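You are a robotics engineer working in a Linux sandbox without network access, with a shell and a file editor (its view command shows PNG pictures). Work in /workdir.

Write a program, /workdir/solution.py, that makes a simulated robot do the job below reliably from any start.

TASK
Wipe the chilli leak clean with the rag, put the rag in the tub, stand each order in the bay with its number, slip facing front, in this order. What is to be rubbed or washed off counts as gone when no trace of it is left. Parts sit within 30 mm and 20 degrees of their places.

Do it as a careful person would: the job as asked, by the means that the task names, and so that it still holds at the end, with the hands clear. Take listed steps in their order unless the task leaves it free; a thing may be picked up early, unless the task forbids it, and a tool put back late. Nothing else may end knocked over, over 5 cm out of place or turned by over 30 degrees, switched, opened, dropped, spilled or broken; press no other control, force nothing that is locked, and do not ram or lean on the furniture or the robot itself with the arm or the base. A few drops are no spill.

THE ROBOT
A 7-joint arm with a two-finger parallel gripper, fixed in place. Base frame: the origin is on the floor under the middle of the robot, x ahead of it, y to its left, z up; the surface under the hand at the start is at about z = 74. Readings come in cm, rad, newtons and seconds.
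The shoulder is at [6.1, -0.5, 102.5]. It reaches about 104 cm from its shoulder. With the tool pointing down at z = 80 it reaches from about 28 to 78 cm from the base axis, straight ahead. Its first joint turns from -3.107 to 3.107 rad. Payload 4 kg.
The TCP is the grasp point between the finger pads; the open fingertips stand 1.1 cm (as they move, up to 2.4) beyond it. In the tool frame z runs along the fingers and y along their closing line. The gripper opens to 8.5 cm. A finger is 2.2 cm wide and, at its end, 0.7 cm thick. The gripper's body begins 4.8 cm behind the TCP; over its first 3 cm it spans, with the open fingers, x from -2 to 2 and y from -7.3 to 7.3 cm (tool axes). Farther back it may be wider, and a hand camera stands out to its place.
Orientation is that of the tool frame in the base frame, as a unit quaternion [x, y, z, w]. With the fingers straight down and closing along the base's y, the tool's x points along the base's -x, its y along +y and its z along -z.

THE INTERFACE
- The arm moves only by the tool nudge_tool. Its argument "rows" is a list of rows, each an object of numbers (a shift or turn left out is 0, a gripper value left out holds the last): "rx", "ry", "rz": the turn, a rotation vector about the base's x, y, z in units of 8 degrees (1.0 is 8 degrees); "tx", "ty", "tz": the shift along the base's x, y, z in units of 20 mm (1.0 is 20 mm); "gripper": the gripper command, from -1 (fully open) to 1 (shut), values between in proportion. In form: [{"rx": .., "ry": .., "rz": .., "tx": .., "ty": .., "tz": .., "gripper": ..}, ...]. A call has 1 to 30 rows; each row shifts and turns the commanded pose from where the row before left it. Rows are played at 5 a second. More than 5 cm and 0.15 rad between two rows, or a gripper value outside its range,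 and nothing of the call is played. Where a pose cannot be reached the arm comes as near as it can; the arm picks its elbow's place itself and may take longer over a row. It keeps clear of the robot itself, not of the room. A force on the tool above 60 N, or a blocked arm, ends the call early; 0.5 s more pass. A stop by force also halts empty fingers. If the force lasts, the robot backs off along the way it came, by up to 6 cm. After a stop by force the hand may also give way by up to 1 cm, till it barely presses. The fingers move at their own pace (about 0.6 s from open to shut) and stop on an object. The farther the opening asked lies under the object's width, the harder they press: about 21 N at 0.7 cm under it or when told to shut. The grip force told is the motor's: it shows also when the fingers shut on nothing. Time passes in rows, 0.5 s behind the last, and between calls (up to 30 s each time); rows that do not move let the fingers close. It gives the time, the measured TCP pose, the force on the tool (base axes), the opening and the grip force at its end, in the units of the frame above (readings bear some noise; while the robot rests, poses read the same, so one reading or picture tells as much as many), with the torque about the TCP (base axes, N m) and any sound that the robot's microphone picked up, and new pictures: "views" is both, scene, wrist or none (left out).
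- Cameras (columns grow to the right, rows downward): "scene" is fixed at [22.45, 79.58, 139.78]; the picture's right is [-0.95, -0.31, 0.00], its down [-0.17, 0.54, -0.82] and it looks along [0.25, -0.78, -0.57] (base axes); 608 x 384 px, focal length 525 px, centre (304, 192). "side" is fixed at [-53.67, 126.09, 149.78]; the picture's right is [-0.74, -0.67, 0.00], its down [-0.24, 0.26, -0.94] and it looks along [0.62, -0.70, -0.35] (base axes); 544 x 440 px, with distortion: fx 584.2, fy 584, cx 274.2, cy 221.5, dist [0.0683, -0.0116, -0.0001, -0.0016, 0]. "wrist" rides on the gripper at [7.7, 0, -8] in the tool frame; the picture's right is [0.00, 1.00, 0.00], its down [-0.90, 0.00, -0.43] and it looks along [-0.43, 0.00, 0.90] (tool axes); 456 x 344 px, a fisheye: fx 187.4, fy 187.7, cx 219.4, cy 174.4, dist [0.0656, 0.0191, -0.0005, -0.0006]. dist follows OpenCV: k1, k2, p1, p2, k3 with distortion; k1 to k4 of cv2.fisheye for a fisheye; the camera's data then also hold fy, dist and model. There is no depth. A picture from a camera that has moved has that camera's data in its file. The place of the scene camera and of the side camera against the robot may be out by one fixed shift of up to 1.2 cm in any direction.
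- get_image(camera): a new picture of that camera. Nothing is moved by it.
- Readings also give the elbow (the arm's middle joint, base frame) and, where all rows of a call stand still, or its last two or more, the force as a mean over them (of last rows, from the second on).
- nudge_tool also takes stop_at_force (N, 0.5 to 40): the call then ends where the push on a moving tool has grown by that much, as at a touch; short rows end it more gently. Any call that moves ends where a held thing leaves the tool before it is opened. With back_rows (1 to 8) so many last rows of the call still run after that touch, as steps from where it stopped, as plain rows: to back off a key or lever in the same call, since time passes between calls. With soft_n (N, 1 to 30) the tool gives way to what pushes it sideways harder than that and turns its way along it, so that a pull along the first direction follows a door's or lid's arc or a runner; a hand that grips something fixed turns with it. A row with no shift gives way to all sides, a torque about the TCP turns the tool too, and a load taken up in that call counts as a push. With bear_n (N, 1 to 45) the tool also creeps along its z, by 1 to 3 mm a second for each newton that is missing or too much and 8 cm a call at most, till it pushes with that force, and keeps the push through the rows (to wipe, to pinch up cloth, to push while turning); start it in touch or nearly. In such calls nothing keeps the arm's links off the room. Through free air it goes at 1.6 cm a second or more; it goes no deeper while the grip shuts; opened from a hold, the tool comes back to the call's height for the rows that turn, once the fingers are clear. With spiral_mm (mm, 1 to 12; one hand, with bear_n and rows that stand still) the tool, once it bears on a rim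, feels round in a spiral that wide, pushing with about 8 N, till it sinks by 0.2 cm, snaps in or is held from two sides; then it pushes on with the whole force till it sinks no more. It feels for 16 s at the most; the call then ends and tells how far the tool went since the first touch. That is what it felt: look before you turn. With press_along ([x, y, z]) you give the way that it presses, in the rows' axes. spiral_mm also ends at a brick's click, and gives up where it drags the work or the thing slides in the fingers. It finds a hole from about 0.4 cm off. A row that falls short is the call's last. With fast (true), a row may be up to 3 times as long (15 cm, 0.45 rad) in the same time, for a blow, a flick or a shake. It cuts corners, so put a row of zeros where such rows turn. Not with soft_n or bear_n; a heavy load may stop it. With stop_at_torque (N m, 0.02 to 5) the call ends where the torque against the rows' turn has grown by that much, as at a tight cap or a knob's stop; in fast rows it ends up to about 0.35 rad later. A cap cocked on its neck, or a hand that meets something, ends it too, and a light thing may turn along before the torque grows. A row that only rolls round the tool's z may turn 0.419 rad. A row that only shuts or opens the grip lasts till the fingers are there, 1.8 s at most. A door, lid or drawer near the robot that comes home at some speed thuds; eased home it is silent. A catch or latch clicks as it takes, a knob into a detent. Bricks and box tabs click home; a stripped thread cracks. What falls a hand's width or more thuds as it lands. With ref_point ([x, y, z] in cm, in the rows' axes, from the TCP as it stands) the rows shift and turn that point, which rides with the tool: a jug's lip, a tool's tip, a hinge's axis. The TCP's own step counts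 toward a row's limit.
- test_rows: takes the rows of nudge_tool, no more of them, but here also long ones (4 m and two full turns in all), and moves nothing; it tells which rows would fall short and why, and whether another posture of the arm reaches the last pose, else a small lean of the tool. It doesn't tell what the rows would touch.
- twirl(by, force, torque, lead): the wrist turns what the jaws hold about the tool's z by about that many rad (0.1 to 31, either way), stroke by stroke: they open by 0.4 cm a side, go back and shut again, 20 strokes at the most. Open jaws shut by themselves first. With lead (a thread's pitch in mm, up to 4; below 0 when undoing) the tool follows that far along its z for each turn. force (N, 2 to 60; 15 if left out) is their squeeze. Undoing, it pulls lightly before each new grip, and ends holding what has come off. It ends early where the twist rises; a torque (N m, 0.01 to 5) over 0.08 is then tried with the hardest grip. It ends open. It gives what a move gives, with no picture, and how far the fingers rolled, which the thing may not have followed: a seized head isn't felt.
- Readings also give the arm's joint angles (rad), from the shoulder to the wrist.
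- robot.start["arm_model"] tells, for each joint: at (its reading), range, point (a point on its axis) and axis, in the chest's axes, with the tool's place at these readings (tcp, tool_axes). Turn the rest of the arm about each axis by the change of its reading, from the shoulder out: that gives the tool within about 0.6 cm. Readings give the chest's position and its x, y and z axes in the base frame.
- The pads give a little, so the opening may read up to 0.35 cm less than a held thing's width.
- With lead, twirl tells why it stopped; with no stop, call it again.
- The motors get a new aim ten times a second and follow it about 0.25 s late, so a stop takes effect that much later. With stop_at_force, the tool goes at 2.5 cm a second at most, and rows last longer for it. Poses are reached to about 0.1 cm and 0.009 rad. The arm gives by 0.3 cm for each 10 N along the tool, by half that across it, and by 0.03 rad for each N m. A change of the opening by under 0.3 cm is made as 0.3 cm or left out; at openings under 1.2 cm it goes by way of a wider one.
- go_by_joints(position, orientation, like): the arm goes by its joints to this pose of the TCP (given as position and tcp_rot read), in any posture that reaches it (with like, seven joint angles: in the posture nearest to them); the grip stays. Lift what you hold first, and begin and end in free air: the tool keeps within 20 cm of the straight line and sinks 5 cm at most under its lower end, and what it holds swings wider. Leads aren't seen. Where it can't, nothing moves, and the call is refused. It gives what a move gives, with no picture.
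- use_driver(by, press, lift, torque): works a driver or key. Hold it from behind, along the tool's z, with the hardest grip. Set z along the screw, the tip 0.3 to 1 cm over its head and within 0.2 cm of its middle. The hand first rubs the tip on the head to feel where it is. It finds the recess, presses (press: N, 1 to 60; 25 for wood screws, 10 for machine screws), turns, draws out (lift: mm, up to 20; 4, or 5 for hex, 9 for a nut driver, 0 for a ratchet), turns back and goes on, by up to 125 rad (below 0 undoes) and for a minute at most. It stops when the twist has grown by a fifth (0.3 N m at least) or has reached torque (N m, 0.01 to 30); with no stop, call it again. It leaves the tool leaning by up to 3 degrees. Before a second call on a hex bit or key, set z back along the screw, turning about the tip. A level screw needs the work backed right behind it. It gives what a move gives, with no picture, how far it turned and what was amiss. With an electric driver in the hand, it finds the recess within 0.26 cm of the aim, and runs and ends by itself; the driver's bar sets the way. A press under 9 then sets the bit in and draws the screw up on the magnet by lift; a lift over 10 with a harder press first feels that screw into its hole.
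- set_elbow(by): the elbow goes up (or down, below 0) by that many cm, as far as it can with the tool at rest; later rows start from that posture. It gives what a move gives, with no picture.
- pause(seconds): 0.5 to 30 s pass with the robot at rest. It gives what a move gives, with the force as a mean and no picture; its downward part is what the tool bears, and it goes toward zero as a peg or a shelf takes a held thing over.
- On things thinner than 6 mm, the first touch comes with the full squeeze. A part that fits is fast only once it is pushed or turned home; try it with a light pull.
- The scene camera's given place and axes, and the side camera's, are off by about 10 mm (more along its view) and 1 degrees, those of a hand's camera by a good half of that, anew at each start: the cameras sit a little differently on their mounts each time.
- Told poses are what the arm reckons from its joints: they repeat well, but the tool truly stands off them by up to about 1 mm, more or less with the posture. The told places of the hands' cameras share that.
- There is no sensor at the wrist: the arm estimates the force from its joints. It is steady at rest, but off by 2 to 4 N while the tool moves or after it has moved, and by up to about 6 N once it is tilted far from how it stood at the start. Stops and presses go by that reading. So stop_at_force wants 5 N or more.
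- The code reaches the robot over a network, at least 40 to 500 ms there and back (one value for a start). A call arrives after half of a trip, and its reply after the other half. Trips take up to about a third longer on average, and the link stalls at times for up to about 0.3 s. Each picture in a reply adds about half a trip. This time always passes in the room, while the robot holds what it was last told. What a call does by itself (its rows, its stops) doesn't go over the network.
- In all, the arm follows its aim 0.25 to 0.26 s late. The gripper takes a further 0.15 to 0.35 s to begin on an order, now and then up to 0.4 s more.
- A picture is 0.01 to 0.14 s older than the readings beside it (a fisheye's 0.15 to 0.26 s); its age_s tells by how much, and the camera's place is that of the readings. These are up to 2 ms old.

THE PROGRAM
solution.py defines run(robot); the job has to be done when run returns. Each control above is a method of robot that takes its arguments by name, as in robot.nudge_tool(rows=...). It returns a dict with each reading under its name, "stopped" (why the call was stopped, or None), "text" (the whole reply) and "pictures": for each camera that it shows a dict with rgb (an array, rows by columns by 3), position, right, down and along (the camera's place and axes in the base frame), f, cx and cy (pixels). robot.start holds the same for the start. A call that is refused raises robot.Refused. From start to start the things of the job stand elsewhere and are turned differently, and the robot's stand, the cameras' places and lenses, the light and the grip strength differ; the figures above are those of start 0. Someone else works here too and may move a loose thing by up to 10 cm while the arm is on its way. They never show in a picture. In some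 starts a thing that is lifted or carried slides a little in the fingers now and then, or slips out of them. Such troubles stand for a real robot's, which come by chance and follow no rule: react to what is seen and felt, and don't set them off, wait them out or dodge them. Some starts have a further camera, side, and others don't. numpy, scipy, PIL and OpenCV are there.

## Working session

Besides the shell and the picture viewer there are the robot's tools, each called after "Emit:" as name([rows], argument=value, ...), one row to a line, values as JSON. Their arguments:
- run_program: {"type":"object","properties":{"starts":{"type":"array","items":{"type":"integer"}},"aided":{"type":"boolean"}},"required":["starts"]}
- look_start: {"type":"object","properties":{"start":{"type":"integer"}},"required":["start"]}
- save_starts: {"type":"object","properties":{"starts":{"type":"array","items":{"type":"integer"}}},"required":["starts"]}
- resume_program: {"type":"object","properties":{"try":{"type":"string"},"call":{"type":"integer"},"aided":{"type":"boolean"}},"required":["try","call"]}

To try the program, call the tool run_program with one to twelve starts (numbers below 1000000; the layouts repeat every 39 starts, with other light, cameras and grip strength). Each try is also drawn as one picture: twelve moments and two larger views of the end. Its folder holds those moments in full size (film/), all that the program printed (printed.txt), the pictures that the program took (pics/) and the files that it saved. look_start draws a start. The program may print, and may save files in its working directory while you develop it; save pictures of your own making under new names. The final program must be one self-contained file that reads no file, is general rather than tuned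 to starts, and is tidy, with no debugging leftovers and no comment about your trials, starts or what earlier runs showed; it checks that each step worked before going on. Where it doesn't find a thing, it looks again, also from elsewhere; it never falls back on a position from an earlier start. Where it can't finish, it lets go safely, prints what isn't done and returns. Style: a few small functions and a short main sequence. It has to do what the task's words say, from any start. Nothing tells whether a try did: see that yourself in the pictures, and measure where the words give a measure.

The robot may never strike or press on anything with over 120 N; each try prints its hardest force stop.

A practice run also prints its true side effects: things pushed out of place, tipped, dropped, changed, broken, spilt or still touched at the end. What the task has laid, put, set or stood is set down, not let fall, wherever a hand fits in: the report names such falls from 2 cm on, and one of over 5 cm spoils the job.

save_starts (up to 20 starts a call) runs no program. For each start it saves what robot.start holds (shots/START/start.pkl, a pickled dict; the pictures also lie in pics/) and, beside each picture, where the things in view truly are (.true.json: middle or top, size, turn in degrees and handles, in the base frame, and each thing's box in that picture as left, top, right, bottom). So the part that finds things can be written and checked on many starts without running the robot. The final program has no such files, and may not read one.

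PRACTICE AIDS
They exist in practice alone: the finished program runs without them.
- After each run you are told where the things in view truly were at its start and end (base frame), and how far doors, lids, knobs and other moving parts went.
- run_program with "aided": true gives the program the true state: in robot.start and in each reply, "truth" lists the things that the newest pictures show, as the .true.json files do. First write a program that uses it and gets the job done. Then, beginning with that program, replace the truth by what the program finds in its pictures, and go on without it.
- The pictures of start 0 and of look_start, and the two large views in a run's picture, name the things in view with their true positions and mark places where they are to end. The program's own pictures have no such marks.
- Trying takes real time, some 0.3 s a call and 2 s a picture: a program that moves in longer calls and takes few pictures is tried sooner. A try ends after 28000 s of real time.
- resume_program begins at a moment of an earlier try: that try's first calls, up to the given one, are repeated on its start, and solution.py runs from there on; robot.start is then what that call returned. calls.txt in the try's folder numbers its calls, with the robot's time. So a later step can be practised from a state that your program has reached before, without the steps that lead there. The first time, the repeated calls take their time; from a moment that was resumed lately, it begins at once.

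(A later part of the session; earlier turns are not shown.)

```bash
cd /workdir; sed -n 330,860p dev/main.py
```

```text
    return best


def clear_reading(readings, least):
    """The best of these readings, if it matches at least so well; else all zeros."""
    return max([reading for reading in readings if reading.max() > least], key=max, default=np.zeros(len(GLYPHS)))


def read_slip(views, pose):
    return clear_reading([likeness(view, *on_bag(pose, NUMBER)) for view in views if facing(view, pose) > 0.2], 0.85)


def read_bays(views):
    """Each number's bay. Where labels are hidden or blurred, the numbers are taken to rise from the left."""
    label = np.array([[-7.7, 0, 75.6], [-7.7, -1.3, 75.6], [-6.98, 0, 76.49]])
    readings = np.array([clear_reading([likeness(view, *(label + [0, y, 0])) for view in views], 0.8) for y in BAY_Y])
    return BAY_Y[optimize.linear_sum_assignment(readings.T + 0.05 * np.eye(len(BAY_Y)), maximize=True)[1]]


# ---------------------------------------------------------------- rag, tub and leak

def orange(view):
    return (view.warmth > 0.9) & (view.redness < 0.3)


def teal(view):
    return (view.warmth < -0.15) & (view.redness < -0.09)


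def red(view):
    return (view.warmth > -0.1) & (view.redness > 0.1)


def colour_map(views, bags, cells, colour):
    """For each cell, how far the views that see it past the bags agree that it has the colour."""
    maps = []
    for view in views:
        free = view.known & (cv2.dilate(draw(view, bags), np.ones((9, 9))) == 0)
        maps.append(view.sample(np.where(free, colour(view), np.nan), cells))
    return consensus(maps)


def find_patch(views, bags, colour):
    """The places of the largest patch of a colour, at about the height of the rag's top and the tub's rim."""
    cells = plane(np.arange(FRONT - 4, BACK, 0.5), np.arange(-SIDE - 4, SIDE + 4, 0.5), SHELF_Z - 0.5)
    patches = ndimage.label(colour_map(views, bags, cells, colour) > 0.5)[0]
    return cells[patches == np.bincount(patches.ravel(), minlength=2)[1:].argmax() + 1][:, :2]


def find_box(views, bags, colour):
    """The box round the thing of that colour, with its yaw across its long side."""
    patch = find_patch(views, bags, colour)
    if len(patch) < 100:
        raise Upset(f'the {THINGS[colour]} was not seen')
    (x, y), (a, b), yaw = cv2.minAreaRect(np.float32(patch))
    return x, y, yaw + 90 * (a > b), min(a, b) / 2, max(a, b) / 2


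def find_stain(views, bags):
    """The places on the shelf that look red."""
    cells = plane(np.arange(BRINK, 5, 0.2), np.arange(-31, 31, 0.2), SHELF_Z)
    return cells[ndimage.binary_opening(colour_map(views, bags, cells, red) > 0.4, np.ones((2, 2)))][:, :2]


THINGS = {orange: 'rag', teal: 'tub'}


# ---------------------------------------------------------------- the arm

class Arm:
    """The robot, commanded in the station's frame."""

    def __init__(self, robot):
        self.robot, self.state = robot, robot.start
        self.frame, self.mount = np.zeros(3), np.zeros(6)

    def from_base(self, point):
        return (np.asarray(point) - [*self.frame[:2], 0]) @ about_z(self.frame[2])

    def bearing(self, point):
        x, y, _ = np.moveaxis(np.asarray(point)[..., :3] - self.from_base(SHOULDER), -1, 0)
        return np.degrees(np.arctan2(y, x))

    def hand(self, x, y, z, yaw, lean=0):
        """A hand pose, with its yaw counted so that the last joint need not pass its limit."""
        out = self.bearing([x, y, z])
        return np.array([x, y, z, out + wrap(yaw - out), lean], float)

    @property
    def axes(self):
        return about_z(-self.frame[2]) @ Rotation.from_quat(self.state['tcp_rot']).as_matrix()

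    @property
    def pose(self):
        axes = self.axes
        yaw, lean = np.degrees([np.arctan2(axes[0, 1], -axes[1, 1]), np.arcsin(axes[2, 0])])
        return self.hand(*self.from_base(self.state['position']), yaw, lean)

    @property
    def holding(self):
        return self.state['finger_force'] > 5 and 0.3 < self.state['grip_width'] < 6

    def reaches(self, poses, steepest=85, farthest=STRETCH + 0.7):
        """Whether the joints allow these hand poses, with the elbow up and the upper arm no steeper than given."""
        axes = tool_axes(poses[..., 3], poses[..., 4])
        wrist = poses[..., :3] - WRIST * axes[..., 2] - self.from_base(SHOULDER)
        span, out = np.linalg.norm(wrist, axis=-1), np.arctan2(wrist[..., 1], wrist[..., 0])
        upper, fore = (np.arcsin(wrist[..., 2] / span) + sign * np.arccos(np.clip((a * a + span * span - b * b) / (2 * a * span), -1, 1))
                       for sign, a, b in ((1, UPPER_ARM, FOREARM), (-1, FOREARM, UPPER_ARM)))
        forearm = np.stack([np.cos(out) * np.cos(fore), np.sin(out) * np.cos(fore), np.sin(fore)], -1)
        x, y, z = np.einsum('...i,...ij->j...', forearm, axes)
        bend, roll = np.degrees(np.arccos(z)), np.degrees(np.arctan2(y, x))
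        return ((span > 30) & (span < farthest) & (np.degrees(upper) < steepest) & (bend > 22) & (bend < 110)
                & (abs(roll) < 145) & (abs(poses[..., 3] - self.bearing(poses)) < 150))

    def play(self, rows, **options):
        """Play the rows, and tell why they were stopped, if they were."""
        for i in range(0, len(rows), 30):
            self.state = self.robot.nudge_tool(rows=rows[i:i + 30], **options)
            if self.state['stopped']:
                return self.state['stopped']

    def axes_at(self, pose):
        """The tool's axes at a hand pose, tipped outward as far as the arm would else be overstretched."""
        axes, out = tool_axes(*pose[3:]), pose[:3] - self.from_base(SHOULDER)
        far, hinge = np.linalg.norm(out), np.cross(axes[:, 2], out)
        allowed = np.arccos(np.clip((far ** 2 + WRIST ** 2 - STRETCH ** 2) / (2 * WRIST * far), -1, 1))
        tip = max(np.arccos(axes[:, 2] @ out / far) - allowed, 0)
        return Rotation.from_rotvec(tip * hinge / np.linalg.norm(hinge)).as_matrix() @ axes

    def rows(self, poses, step):
        rows, last, axes, to_base = [], self.pose, self.axes, about_z(self.frame[2])
        for goal in poses:
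            count = 1 + int(max(np.linalg.norm((goal - last)[:3]) / step, np.linalg.norm((goal - last)[3:]) / 7))
            for pose in np.linspace(last, goal, count + 1)[1:]:
                turn = Rotation.from_matrix(self.axes_at(pose) @ axes.T).as_rotvec(degrees=True)
                parts = 1 + int(np.linalg.norm(turn) / 8)
                values = np.r_[to_base @ (pose - last)[:3] / 2, to_base @ turn / 8] / parts
                rows += [dict(zip(('tx', 'ty', 'tz', 'rx', 'ry', 'rz'), values.tolist()))] * parts
                last, axes = pose, self.axes_at(pose)
        return rows

    def move(self, *poses, step=4.5):
        """Go through these hand poses, and check that the last is reached."""
        stopped = self.play(self.rows(poses, step) + [{}])
        if stopped or np.linalg.norm(self.pose[:3] - poses[-1][:3]) > 1.5:
            raise Upset(stopped or 'the arm fell short')

    def at_height(self, z):
        return np.r_[self.pose[:2], z, self.pose[3:]]

    def rise(self, z):
        """Go straight up to at least this height, also past a stop that a thing just let go may cause."""
        for _ in range(2):
            if self.pose[2] < z - 0.5:
                self.play(self.rows([self.at_height(z)], 3) + [{}])

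    def travel(self, pose):
        """Go to a hand pose above the bags, first setting the arm straight if its elbow has wandered."""
        joints = self.state['joint angles']
        if (joints[1] < -0.25 or abs(joints[2]) > 0.8) and not self.holding:
            self.unwind()
        self.move(self.at_height(max(self.pose[2], pose[2])), np.r_[pose[:2], max(self.pose[2], pose[2]), pose[3:]], pose)

    def feel(self, pose, force):
        """Go slowly to a hand pose or till the hand meets something; tell whether it did."""
        return bool(self.play(self.rows([pose], 0.5), stop_at_force=force))

    def lower(self, z, force):
        return self.feel(self.at_height(z), force)

    def grip(self, command):
        self.play([{'gripper': command}, {}])

    def knead(self, start, end):
        """Work the fingers while they bear on cloth: shutting gathers it up, and opening spreads it."""
        self.play([{'gripper': float(g)} for g in np.r_[[start] * 3, np.linspace(start, end, 8), [end] * 4]], bear_n=12)

    def unwind(self, place=(-14, 0, TOP_Z)):
        """Go by the joints to a place in free air, with the elbow up and the wrist well within its range."""
        self.rise(TOP_Z - 4)
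        out = self.bearing(place) + self.frame[2]
        roll = np.clip(np.degrees(self.state['joint angles'][6]), -100, 100)
        self.state = self.robot.go_by_joints(
            position=(about_z(self.frame[2]) @ place + [*self.frame[:2], 0]).tolist(),
            orientation=Rotation.from_matrix(tool_axes(out + roll, 0)).as_quat().tolist(),
            like=np.radians([out, 17, 0, 86, 0, 80, roll]).tolist())

    def look(self):
        return View(self.robot.get_image(camera='wrist')['pictures']['wrist'], self.frame, self.mount, self.holding)

    def look_from(self, x, y, yaw):
        """A view from above the bags, with the hand as near to this place and yaw as is easy for the arm."""
        pose = self.hand(np.clip(x, -22, 4), y, HIGH_Z, yaw)
        pose[3] = np.clip(pose[3], self.bearing(pose) - 140, self.bearing(pose) + 140)
        self.travel(pose)
        return self.look()


# ---------------------------------------------------------------- what stands where

class Station:
    """What the robot knows of the station. The bags and their bays are listed by rising number."""

    def __init__(self, arm):
        self.arm = arm
        self.bags, self.bays, self.rag, self.tub = [], None, None, None
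        self.stain, self.wiped = np.zeros((0, 2)), False
        self.spots = {}  # where bags were stood aside
        self.side = -1  # which way the camera pointed at the last look over

    def locate(self):
        arm = self.arm
        views = [View(arm.state['pictures']['wrist'], arm.frame, arm.mount)]
        out = arm.bearing(arm.pose)
        arm.move(np.r_[about_z(out)[:2, 0] * 38 + SHOULDER[:2], 114, arm.pose[3:]])
        for bearing in (0, -45, 45, None):
            views.append(arm.look())
            match, frame = rough_frame(views)
            if match > 0.2:
                arm.frame = np.array(frame)
                return
            if bearing is not None:
                arm.unwind(about_z(bearing) @ [38, 0, 114] + [SHOULDER[0], 0, 0])
        raise Upset('the station was not found')

    def look_over(self):
        """Views of the whole station from the front and from above the shelf, from other places than last time."""
        arm = self.arm
        arm.unwind()
        side = self.side = -self.side
        views = [arm.look()]
        views += [arm.look_from(-19, side * y, side * 115) for y in (-25, -7, 11)]
        return views + [arm.look_from(-8, side * y, 0) for y in (26, 9, -9, -26)]

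    def number(self, bags, views):
        """The bags by rising number: by their slips, or else by who stood there at the last look."""
        scores = np.array([read_slip(views, bag) for bag in bags])
        for i, known in enumerate(self.bags):
            apart = np.linalg.norm(np.array(bags)[:, :2] - known[:2], axis=1)
            scores[:, i] += 0.5 * (apart < 2.5)
        for i, bag in enumerate(bags):
            if not scores[i].any() and (not self.bags or (scores.max(1) == 0).sum() > 1):
                scores[i] = read_slip([self.arm.look_from(*on_bag(bag, np.array([-4, 0, 0]))[:2], bag[2] + 180)], bag)
        if (scores.max(1) == 0).sum() > 1:
            raise Upset('the slips could not be read')
        return [bags[i] for i in optimize.linear_sum_assignment(scores.T, maximize=True)[1]]

    def survey(self):
        arm = self.arm
        views = self.look_over()
        arm.frame, arm.mount = calibrate(views, arm.frame)
        bags = find_bags(views, self.bags)
        if len(bags) < len(BAY_Y):
            raise Upset(f'only {len(bags)} bags were seen standing')
        self.bags = self.number(bags, views)
        self.bays = read_bays(views) if self.bays is None else self.bays
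        self.rag, self.tub = find_box(views, bags, orange), find_box(views, bags, teal)

    def others(self, i):
        return self.bags[:i] + self.bags[i + 1:]

    def obstacles(self, i):
        return [self.tub, self.rag, *map(footprint, self.others(i))]

    def check(self, view, closely=None):
        """Make sure that the things in this view are where they are thought to be, one bag more closely."""
        for i, bag in enumerate(self.bags):
            score, pixels = agreement([view], bag, self.others(i))
            if i == closely or pixels > 800 and view.shows(on_bag(bag, np.array([0, 0, TALL / 2]))):
                seen = fit_bag([view], bag, self.others(i))[0]
                if score < 0 or not near(seen, bag, *((1.2, 10) if i == closely else (2.2, 25))):
                    raise Upset(f'order {FIRST_NUMBER + i} is not where it should be')
        for colour, box in ((orange, self.rag), (teal, self.tub)):
            if (gap((*find_patch([view], self.bags, colour).T, 0, 0, 0), box) > 2.5).sum() > 40:
                raise Upset(f'the {THINGS[colour]} is not where it was')

    def goal(self, i):
        return np.array([0, self.bays[i], 0])

    def astray(self):
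        return [i for i, bag in enumerate(self.bags) if not near(bag, self.goal(i), 1.5, 10)]

    def rag_in_tub(self):
        return None not in (self.rag, self.tub) and gap((*self.rag[:3], 0, 0), self.tub) < -3.5

    def to_do(self):
        done = {'wiping the leak': self.wiped, 'putting the rag in the tub': self.rag_in_tub(),
                'standing the orders in their bays': self.bags and not self.astray()}
        return [step for step in done if not done[step]]


# ---------------------------------------------------------------- moving bags

def hover(pose):
    """The hand drawn back along its fingers to a height that clears the bags."""
    along = tool_axes(*pose[3:])[:, 2]
    return np.r_[pose[:3] + along * (HOVER_Z - pose[2]) / along[2], pose[3:]]


def choose_grip(arm, start, goal):
    """Hand poses that take a bag by its fold at start and stand it at goal; None if one grip cannot."""
    for lean in (0, 10, 20, 30):
        grips = [np.array([arm.hand(x, y, ground(x) + GRIP_HEIGHT, yaw + side, lean) for x, y, yaw in (start, goal)])
                 for side in (90, -90)]
        for ends in sorted(grips, key=lambda ends: abs(ends[:, 3] - arm.bearing(ends)).max()):
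            if arm.reaches(ends).all():
                return ends


def cheapest_path(cost, start, goal):
    """Cells of the cheapest way through a grid; along the last axis it only goes forward."""
    index = np.arange(cost.size).reshape(cost.shape)
    padded = np.pad(index, 1, constant_values=-1)
    links = []
    for shift in itertools.product((-1, 0, 1), (-1, 0, 1), (0, 1)):
        beside = np.roll(padded, np.negative(shift), (0, 1, 2))[1:-1, 1:-1, 1:-1]
        a, b = index[beside >= 0], beside[beside >= 0]
        links.append((np.linalg.norm(shift) * (cost.flat[a] + cost.flat[b]), a, b))
    weights, a, b = map(np.concatenate, zip(*links))
    before = sparse.csgraph.dijkstra(sparse.csr_matrix((weights, (a, b))), indices=index[start], return_predecessors=True)[1]
    path = [index[goal]]
    while path[-1] != index[start]:
        path.append(before[path[-1]])
    return np.unravel_index(path[::-1], cost.shape)


def plan_carry(station, i, take, leave):
    """Hand poses that carry a bag round the others, low and over level ground wherever that can be."""
    xs, ys = np.arange(FRONT + 3.5, 4), np.arange(-SIDE + 4, SIDE - 3)
    yaws = np.linspace(take[3], leave[3], 2 + int(abs(leave[3] - take[3]) / 7))
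    hands = lattice(xs, ys, yaws)[..., [0, 1, 0, 2, 0]]
    box = (hands[..., 0], hands[..., 1], hands[..., 3] + 90, DEEP, WIDE)
    room = clearance(box, [RAIL, *station.obstacles(i)])
    over_table = gap(box, SHELF)
    over_shelf = (hands[..., 0] > BRINK + 3) & (abs(hands[..., 1]) < SHELF[4] - 3)
    hands[..., 2] = np.interp(over_table, [0, 1.2], [SHELF_Z, TABLE_Z]) + GRIP_HEIGHT + CARRY_GAP
    hands[..., 4] = take[4]
    over_slope = (hands[..., 0] >= FOOT) & (hands[..., 0] < BRINK + 2)
    cost = 1 + np.interp(over_table, [1, 2.5], [1.5, 0]) * ~over_shelf + 5 * over_slope + 2 * (2.5 - room).clip(0) ** 3
    cost += 50 * ~station.arm.reaches(hands, 100, STRETCH + 2)
    start, goal = ((abs(xs - end[0]).argmin(), abs(ys - end[1]).argmin(), k) for end, k in ((take, 0), (leave, -1)))
    cells = cheapest_path(cost, start, goal)
    if room[cells].min() < min(0.5, room[start] - 0.2, room[goal] - 0.2):
        return None
    path = ndimage.gaussian_filter1d(hands[cells], 1, axis=0, mode='nearest')
    path[:, 2] = ndimage.maximum_filter1d(hands[cells][:, 2], 3)
    return [np.r_[take[:2], path[0, 2], take[3:]], *path[2:-2:2], np.r_[leave[:2], path[-1, 2], leave[3:]]]


def carry_bag(station, i, goal):
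    """Take a bag by its fold and stand it at the goal. False if it cannot be brought there as things stand."""
    arm = station.arm
    ends = choose_grip(arm, station.bags[i], goal)
    path = None if ends is None else plan_carry(station, i, *ends)
    if path is None:
        return False
    take, leave = ends
    arm.grip(AJAR)
    station.check(arm.look_from(*leave[[0, 1, 3]]))
    arm.travel(hover(take))
    station.check(arm.look(), closely=i)
    if arm.feel(take, force=8):
        raise Upset(f'the fingers met something above order {FIRST_NUMBER + i}')
    arm.grip(SHUT)
    if not arm.holding or arm.state['grip_width'] > 1.5:
        raise Upset(f'order {FIRST_NUMBER + i} was not gripped by its fold')
    arm.move(path[0], step=1)
    arm.move(*path[1:], step=3)
    if not arm.holding:
        raise Upset(f'order {FIRST_NUMBER + i} slipped')
    arm.lower(leave[2] - 0.4, force=5)
    arm.grip(AJAR)
    arm.move(hover(leave), step=2)
    station.bags[i] = np.array(goal, float)
    station.check(arm.look(), closely=i)
    return True


def park_bag(station, i, keep_free=()):
    """Stand a bag on a free spot of the table, from which one grip can bring it to its bay."""
    arm = station.arm
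    spots = lattice(np.arange(-25, -14), np.arange(-SIDE + 6, SIDE - 5.5, 0.5), (0, 90, -90, 180)).reshape(-1, 3)
    room = clearance(footprint(spots), [SHELF, *keep_free, *station.obstacles(i)])
    cost = 10 * (2 - room).clip(0) + 0.6 * spots[:, 0] + 0.3 * abs(spots[:, 1] - station.tub[1]) + abs(spots[:, 2]) / 10
    spots = spots[[k for k in np.argsort(cost) if room[k] > 1.2]]
    handy = (spot for spot in spots if all(choose_grip(arm, spot, end) is not None for end in (station.bags[i], station.goal(i))))
    if not any(carry_bag(station, i, spot) for spot in itertools.islice(handy, 0, 100, 10)):
        raise Upset(f'there is no room to stand order {FIRST_NUMBER + i} aside')
    station.spots[i] = station.bags[i]


# ---------------------------------------------------------------- the rag

def hand_over(arm, box):
    """The hand above a box's middle, closing across it, with its camera away from the table's middle."""
    yaws = box[2] + np.array([90, -90] if box[4] > 1.25 * box[3] else [90, -90, 0, 180])
    return arm.hand(box[0], box[1], HIGH_Z, yaws[abs(wrap(yaws - np.copysign(80, box[1]))).argmin()])


def hand_room(pose, stroke=(0, 0)):
    """The box that the lowered hand needs with the rag, while it goes so far to each side in x and y."""
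    x, y, _ = pose[:3] + about_z(pose[3]) @ [2, 0, 0]
    return x, y, pose[3], 8.5 + stroke[1], 7.5 + stroke[0]


def wiping_area(station):
    """The hand above the middle of the stain, and how far the stain reaches to each side of it."""
    if not len(station.stain):
        raise Upset('the leak was not found')
    low, high = station.stain.min(0), station.stain.max(0)
    x, y = (low + high) / 2
    return station.arm.hand(x, y, HIGH_Z, -90 if y > -3 else 90), (high - low) / 2


def look_for_stain(station, y):
    """The stain that shows round y, seen past whatever the fingers hold."""
    side = np.copysign(1, station.arm.pose[3])
    views = [station.arm.look_from(x, y - side * back, side * 90) for x, back in ((-5, 14), (-2, 20))]
    for view in views:
        station.check(view)
    stain = find_stain(views, station.bags)
    return stain[abs(stain[:, 1] - y) < 10]


def make_room(station):
    """Stand aside each bag that covers the leak or is in the way of the work with the rag."""
    arm = station.arm
    for _ in range(3 * len(station.bags)):
        needed = [hand_room(hand_over(arm, station.rag)), hand_room(hand_over(arm, station.tub))]
        if not station.wiped:
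            needed.append(hand_room(*wiping_area(station)) if len(station.stain) else SHELF)
        in_way = [i for i, bag in enumerate(station.bags) if clearance(footprint(bag), needed) < 0]
        if not in_way:
            return
        strayed = [i for i, bag in enumerate(station.bags)
                   if ground(bag[0]) == TABLE_Z and not (i in station.spots and near(bag, station.spots[i], 2.5, 15))]
        i = min(strayed or in_way, key=lambda i: abs(station.bags[i][1] - needed[-1][1]))
        was = station.bags[i]
        park_bag(station, i, needed)
        if not station.wiped:
            middle = wiping_area(station)[0][1] if len(station.stain) else was[1]
            station.stain = np.vstack([station.stain, look_for_stain(station, middle)])
    raise Upset('no room could be made for the work with the rag')


def take_rag(station):
    make_room(station)
    arm = station.arm
    arm.grip(OPEN)
    arm.travel(hand_over(arm, station.rag))
    view = arm.look()
    station.check(view)
    station.rag = find_box([view], station.bags, orange)
    arm.travel(np.r_[station.rag[:2], arm.pose[2:]])
    arm.move(arm.at_height(ground(station.rag[0]) + 9))
    arm.lower(ground(station.rag[0]), force=6)
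    arm.knead(OPEN, SHUT)
    arm.move(arm.at_height(arm.pose[2] + 6), step=1)
    arm.move(arm.at_height(HIGH_Z), step=3)
    if not arm.holding:
        raise Upset('the rag was not gripped')


def lay_rag(station, box):
    """Set the rag down in the middle of a box, and see where it lies."""
    arm = station.arm
    arm.travel(hand_over(arm, box))
    arm.move(arm.at_height(ground(box[0]) + 11), step=3)
    arm.lower(ground(box[0]) + 2.5, force=5)
    if not arm.holding:
        raise Upset('the rag slipped')
    arm.knead(SHUT, OPEN)
    arm.rise(HIGH_Z)
    station.rag = find_box([arm.look()], station.bags, orange)


def rub(station):
    """Rub the rag to and fro over the stain, line by line."""
    arm = station.arm
    above, reach = wiping_area(station)
    if clearance(hand_room(above, reach), map(footprint, station.bags)) < 0:
        raise Upset('a bag stands too near the stain')
    xs = np.linspace(-1, 1, 2 + int(reach[0] / 1.5)) * max(reach[0] - 1.5, 0.5) + above[0]
    ends = above[1] + np.array([1, -1, 1]) * max(reach[1] - 1, 3)
    arm.travel(above)
    arm.move(arm.at_height(SHELF_Z + 9), step=3)
    arm.lower(SHELF_Z + 2.2, force=6)
    if not arm.holding:
        raise Upset('the rag slipped')
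    strokes = [np.r_[x, y, arm.pose[2], above[3:]] for x in np.clip(xs, BRINK + 1.5, 0.8) for y in ends]
    stopped = arm.play([{}] * 3 + arm.rows(strokes + [np.r_[above[:2], strokes[0][2:]]], 1.5), bear_n=10)
    arm.move(arm.at_height(arm.pose[2] + 4), step=1)
    arm.move(arm.at_height(HIGH_Z), step=3)
    if stopped or not arm.holding:
        raise Upset(stopped or 'the rag slipped')


# ---------------------------------------------------------------- the job

def wipe_leak(station):
    """Rub till no trace shows, and once more for what is too faint to show."""
    take_rag(station)
    for _ in range(6):
        rub(station)
        traces = look_for_stain(station, wiping_area(station)[0][1])
        if not len(traces):
            rub(station)
            station.wiped = True
            return
        station.stain = np.vstack([station.stain, traces])
    raise Upset('a trace of the leak is left')


def stow_rag(station):
    if not station.arm.holding:
        take_rag(station)
    x, y, _, yaw, _ = hand_over(station.arm, station.tub)
    station.check(station.arm.look_from(x, y - np.copysign(17, yaw), yaw))
    lay_rag(station, station.tub)
    if not station.rag_in_tub():
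        raise Upset('the rag is not in the tub')


def sort_bags(station):
    """Carry each bag to its bay as soon as that is free: those on the shelf first, and outer bays before inner ones."""
    for _ in range(3 * len(station.bags)):
        astray = sorted(station.astray(), key=lambda i: (-ground(station.bags[i][0]), -abs(station.bays[i])))
        if not astray:
            return
        ready = [i for i in astray if clearance(footprint(station.goal(i)), map(footprint, station.others(i))) > 1]
```

```bash
cd /workdir/dev; cat ed.py hook.py ev.py clean.py mock.py res.py
```

```text
class Ed:
    def __init__(s,p='/workdir/dev/main.py'): s.p=p; s.s=open(p).read()
    def rep(s,a,b,new):
        assert s.s.count(a)==1,(a,s.s.count(a))
        i=s.s.index(a); j=s.s.index(b,i+1) if b else len(s.s); s.s=s.s[:i]+new+s.s[j:]
    def sub(s,a,new):
        assert s.s.count(a)==1,(a,s.s.count(a)); s.s=s.s.replace(a,new)
    def save(s):
        open(s.p,'w').write(s.s); open('/workdir/solution.py','w').write(s.s+open('/workdir/dev/hook.py').read())


# ================= dev hook
import pickle as _pk, traceback as _tb, sys as _sys, time as _time
_LOG=[]; _ST=[]
class _Proxy:
    def __init__(s,r): s.r=r; s.start=r.start; s.Refused=r.Refused
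    def __getattr__(s,n):
        f=getattr(s.r,n)
        def g(**k):
            o=f(**k); st=_ST[0] if _ST else None
            fr=_sys._getframe(1); names=[]
            while fr and len(names)<6: names.append(fr.f_code.co_name); fr=fr.f_back
            _LOG.append(dict(call=n,args=k,out=dict(o),by=names,frame=st.arm.frame.copy(),mount=st.arm.mount.copy(),bags=[b.copy() for b in st.bags],rag=st.rag,tub=st.tub,stain=st.stain.copy()))
            return o
        return g
_init=Station.__init__
def _i(self,arm): _init(self,arm); _ST.append(self)
Station.__init__=_i
_print=print
def print(*a): _print(len(_LOG),*a)
_run=run
def run(robot):
    t=_time.process_time()
    try: _run(_Proxy(robot))
    except Exception: _print(_tb.format_exc()[-700:])
    _pk.dump(dict(start=dict(robot.start),log=_LOG),open('log.pkl','wb'))
    _print('calls',len(_LOG),'t',_LOG[-1]['out'].get('time'),'cpu',round(_time.process_time()-t))
# events in aided runs: ev.py 011
import sys,glob; sys.path.insert(0,'dev')
from lv import *
for d in sorted(glob.glob(f'runs/{sys.argv[1]}*'),key=lambda d:int(d.split('start')[1])):
    run=d[5:]; L=load(run); last={}; ev=[]; rubs=0
    for i,e in enumerate(L):
        if i<18: continue
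        T=things(e); o=e['out']; by=e['by']
        if 'position' in o: hp=pose(e); w=o['grip_width']
        else: continue
        if by[:3]==['feel','lower','rub'] or by[:4]==['play','feel','lower','rub']: rubs+=1
        for n,v in T.items():
            if n in last and n not in('leak',):
                dd=np.linalg.norm(v[:3]-last[n][:3]); da=abs(wrap(v[3]-last[n][3])) if n!='rag' else 0
                held=np.hypot(*(v[:2]-hp[:2]))<(6 if n!='rag' else 9) and (hp[2]<100 or n=='rag')
                if (dd>.5 or da>4) and not held: ev.append(f'{i}:{n}~{v-last[n]}')
            if n in('11','12','13','14','15') and 'carry_bag' in by and 'lower' in by and np.hypot(*(v[:2]-hp[:2]))<9:
                off=np.r_[v[:2]-hp[:2],hp[2]-v[2]-6.5]
                if (np.hypot(*off[:2])>.8 or abs(off[2])>.4) and np.hypot(*off[:2])<7: ev.append(f'{i}:{n} in hand{off} w{w}')
            last[n]=v
        if o.get('stopped') and 'force on the tool chan' not in o['stopped']: ev.append(f"{i}:{o['stopped'][8:60]}")
    print(run,'rubs',rubs,'rag',(last['rag']-last['tub'])[:2] if 'tub' in last else None,*ev)
# rectified close-ups of the leak zone: before wiping, after each rub, and from the best later view
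import sys,glob; sys.path.insert(0,'dev')
from lv import *
from PIL import Image
cells=plane(np.arange(6,-8,-.1),np.arange(9,-7,-.1),SHELF_Z); rows=[]
for d in sorted(glob.glob(f'runs/{sys.argv[1]}*'),key=lambda d:int(d.split('start')[1])):
    L=load(d[5:]); pics=[i for i,e in enumerate(L) if e['call']=='get_image']
    pre=[i for i in pics if 'make_room' in L[i]['by'] and 'look_for_stain' in L[i]['by']][-2:-1]
    post=[i for i in pics if 'wipe_leak' in L[i]['by'] and 'look_for_stain' in L[i]['by'] and 'make_room' not in L[i]['by']]
    later=[i for i in pics if post and i>post[-1]][:2]
    t=[]
    for i in pre+post[:1]+post[-1:]+later[-1:]:
        e=L[i]; v=View(e['out']['pictures']['wrist'],e['frame'],e['mount'])
        im=np.nan_to_num(np.stack([v.sample(v.picture['rgb'][...,c],cells) for c in range(3)],-1)); im=(im*170/max(np.percentile(im,80),1)).clip(0,255).astype(np.uint8).copy()
        cv2.putText(im,d.split('start')[1]+':'+str(i),(2,12),0,.4,(255,255,0),1); t.append(im)
    while len(t)<4: t.append(np.zeros((140,160,3),np.uint8))
    rows.append(np.hstack(t))
if len(rows)%2: rows.append(rows[0]*0)
Image.fromarray(np.vstack([np.hstack(rows[k:k+2]) for k in range(0,len(rows),2)])).save('/tmp/o.png')
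import sys,time,pickle; sys.path.insert(0,'dev')
import main; from main import *; from data import truth
np.set_printoptions(precision=1,suppress=True,linewidth=200)
class Fake:
    class Refused(Exception): pass
    def __init__(s,n,rng=None):
        s.start=pickle.load(open(f'shots/{n}/start.pkl','rb')); s.p=np.array(s.start['position']); s.R=Rotation.from_quat(s.start['tcp_rot']); s.w=8.5; s.f=0; s.t=0; s.q=s.start['joint angles']
        o,h,b=truth(n); s.frame=np.array([o[0],o[1],h]); s.bags=[np.array(b[k]) for k in range(11,16)]
        s.rag=(-19.3,21.5,0,6,6.2); s.tub=(-19.4,-22,180,7.6,11.5); s.stain=plane(np.arange(-5,2.6),np.arange(-4,6.5),0).reshape(-1,3)[:,:2]
    def out(s,stopped=None): return dict(position=s.p.copy(),tcp_rot=s.R.as_quat(),grip_width=s.w,finger_force=s.f,stopped=stopped,**{'joint angles':s.q})
    def nudge_tool(s,rows,**o):
        assert 0<len(rows)<=30
        for r in rows:
            d=np.array([r.get(k,0) for k in('tx','ty','tz')])*2; a=np.array([r.get(k,0) for k in('rx','ry','rz')])*8
            assert np.linalg.norm(d)<5 and np.linalg.norm(a)<8.55,(d,a)
            s.p=s.p+d; s.R=Rotation.from_rotvec(a,degrees=True)*s.R; s.t+=max(.2,np.linalg.norm(d)/2.5*('stop_at_force' in o))
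            if 'gripper' in r: s.w,s.f=(0.8,20) if r['gripper']>.9 else (4.25*(1-r['gripper']),0)
            if 'stop_at_force' in o and s.f and s.p[2]<82.5: return s.out('force')
        s.t+=.6
        return s.out()
    def go_by_joints(s,position,orientation,like): s.p=np.array(position); s.R=Rotation.from_quat(orientation); s.q=like; return s.out()
F=None; MOVES=[]
def visible(st): return F.stain[clearance((F.stain[:,0],F.stain[:,1],0,0,0),map(footprint,st))>1.5] if len(F.stain) else F.stain
def locate(s): s.arm.frame=F.frame
def survey(s):
    s.look_over(); s.bags=list(s.bags or F.bags); s.bays=BAY_Y; s.rag,s.tub=F.rag,F.tub
Station.locate=locate; Station.survey=survey; Station.check=lambda s,v,closely=None:None
main.find_stain=lambda v,b:visible(b); main.find_box=lambda v,b,c:F.rag
def look(a): F.looks+=1
Arm.look=look
_rub=main.rub
def rub(s): _rub(s); F.stain=F.stain[:0]; F.rag=(*F.tub[:3],4,6)
main.rub=rub
_carry=main.carry_bag; _plan=main.plan_carry
def plan(st,i,a,b):
    p=_plan(st,i,a,b)
    if p is None: MOVES.append('X'); return
    p=np.array(p); room=clearance((p[:,0],p[:,1],p[:,3]+90,DEEP,WIDE),[RAIL,*map(footprint,st.others(i))]); F.paths.append((p,list(st.bags),i))
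    MOVES.append('%d>(%.0f,%.1f) %.0f>%.0f l%.0f s%d r%.1f%s'%(11+i,*b[:2],a[3],b[3],a[4],((p[:,0]>-8.7)&(p[:,0]<-5.5)).sum(),room.min(),'' if st.arm.reaches(p,100,74).all() else ' !!')); return list(p)
main.plan_carry=plan
def go(n,edit=None):
    global F
    F=Fake(n); F.looks=0; F.paths=[]; MOVES.clear()
    if edit: edit(F)
    main.run(F); return F
if __name__=='__main__':
    for n in map(int,sys.argv[1:]) if sys.argv[1:] else range(39):
        t=time.time(); go(n); print(n,len(MOVES),'t%.0f'%F.t,'|'.join(MOVES) if sys.argv[1:] or len(MOVES)!=8 or '!!' in ''.join(MOVES) else min(m.split(' r')[1] for m in MOVES),F.looks,round(time.time()-t))
# build a resume test: res.py RUN CALL body.py   (CALL = number of calls repeated)
import sys; sys.path.insert(0,'dev')
from lv import *
L=load(sys.argv[1]); e=L[int(sys.argv[2])-1]
pre=f'''

def run(robot):
    station = Station(Arm(robot)); arm = station.arm
    arm.frame, arm.mount = np.array({e['frame'].tolist()}), np.array({e['mount'].tolist()})
    station.bags = [np.array(b) for b in {[b.tolist() for b in e['bags']]}]; station.bays = BAY_Y
    station.rag, station.tub = {tuple(map(float,e['rag']))}, {tuple(map(float,e['tub']))}
    station.stain = np.array({np.round(e['stain'][::7],1).tolist()}).reshape(-1, 2)
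'''
body=''.join('    '+l for l in open(sys.argv[3]))
open('solution.py','w').write(open('dev/main.py').read()+pre+body+open('dev/hook.py').read())
```

```bash
cd /workdir; sed -n 852,900p dev/main.py; cat dev/lv.py dev/sv.py; diff <(head -894 solution.py) dev/main.py && echo same
```

```text
def sort_bags(station):
    """Carry each bag to its bay as soon as that is free: those on the shelf first, and outer bays before inner ones."""
    for _ in range(3 * len(station.bags)):
        astray = sorted(station.astray(), key=lambda i: (-ground(station.bags[i][0]), -abs(station.bays[i])))
        if not astray:
            return
        ready = [i for i in astray if clearance(footprint(station.goal(i)), map(footprint, station.others(i))) > 1]
        if not any(carry_bag(station, i, station.goal(i)) for i in ready):
            park_bag(station, (ready or astray)[0])


def let_go(station):
    """Set down whatever is held, the rag where it was taken from, and lift the open hand clear."""
    arm = station.arm
    if arm.holding and arm.pose[2] > HOVER_Z:
        with contextlib.suppress(Upset):
            lay_rag(station, station.rag)
    if arm.holding:
        arm.lower(TABLE_Z + 2.5, force=5)
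    arm.grip(AJAR)
    arm.rise(HIGH_Z)


def run(robot):
    station = Station(Arm(robot))
    for _ in range(ROUNDS):
        try:
            if not station.arm.frame.any():
                station.locate()
            station.survey()
            if not station.to_do():
                return
            if not station.wiped:
                wipe_leak(station)
            if station.arm.holding or not station.rag_in_tub():
                stow_rag(station)
            sort_bags(station)
        except (Upset, robot.Refused) as upset:
            print(f'Looking again: {upset}')
            let_go(station)
    print('Not done:', ', '.join(station.to_do()) or 'the last check')
import sys,pickle; sys.path.insert(0,'dev')
from main import *
np.set_printoptions(precision=1,suppress=True,linewidth=220)
def load(r): return pickle.load(open(f'runs/{r}/log.pkl','rb'))['log']
def short(n): return {'order eleven bag':'11','order twelve bag':'12','order thirteen bag':'13','order fourteen bag':'14','order fifteen bag':'15','chilli leak':'leak'}.get(n,n)
def pose(e):
    a=Arm.__new__(Arm); a.frame=e['frame']; a.state=e['out']; return a.pose
def things(e):
    f=e['frame']; return {short(t['name']):np.r_[(np.array(t['centre'])-[f[0],f[1],0])@about_z(f[2]),wrap(t.get('yaw',0)+90-f[2])] for t in e['out'].get('truth') or [] if 'centre' in t}
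if __name__=='__main__':
    L=load(sys.argv[1]); a,b=int(sys.argv[2]),int(sys.argv[3]); last={}
    for i,e in enumerate(L):
        o=e['out']; ch=''
        for t in o.get('truth') or []:
            if 'centre' in t:
                v=np.r_[t['centre'],t.get('yaw',0)/5]
                if t['name'] in last and abs(v-last[t['name']]).max()>.35: ch+=' %s%s'%(short(t['name']),things(e)[short(t['name'])])
                if t['name'] not in last or abs(v-last[t['name']]).max()>.35: last[t['name']]=v
        if a<=i<=b:
            by='<'.join(n for n in e['by'] if n not in('play','<listcomp>','<genexpr>','attempt','run','g'))[:34]
            if 'position' in o: print(i,by,len(e['args'].get('rows',[])),pose(e),'q',' '.join('%.1f'%q for q in o['joint angles']),'w',o['grip_width'],'F',np.round(o['contact_force']).astype(int),(o['stopped'] or '')[8:45],ch)
            elif ch: print(i,'pic',ch)
# show logged pictures with the model's overlay: sv.py RUN i j k...
import sys; sys.path.insert(0,'dev')
from lv import *
from PIL import Image
L=load(sys.argv[1]); ims=[]
for i in map(int,sys.argv[2:]):
    e=L[i]; p=e['out']['pictures']['wrist']; v=View(p,e['frame'],e['mount']); im=p['rgb'].copy()
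    d=draw(v,e['bags']); im[cv2.Canny(d*100,10,20)>0]=(0,255,0); cv2.putText(im,str(i),(4,16),0,.6,(255,255,0),1); ims.append(im)
while len(ims)%3: ims.append(ims[0]*0)
Image.fromarray(np.vstack([np.hstack(ims[k:k+3]) for k in range(0,len(ims),3)])).save('/tmp/o.png')
same
```

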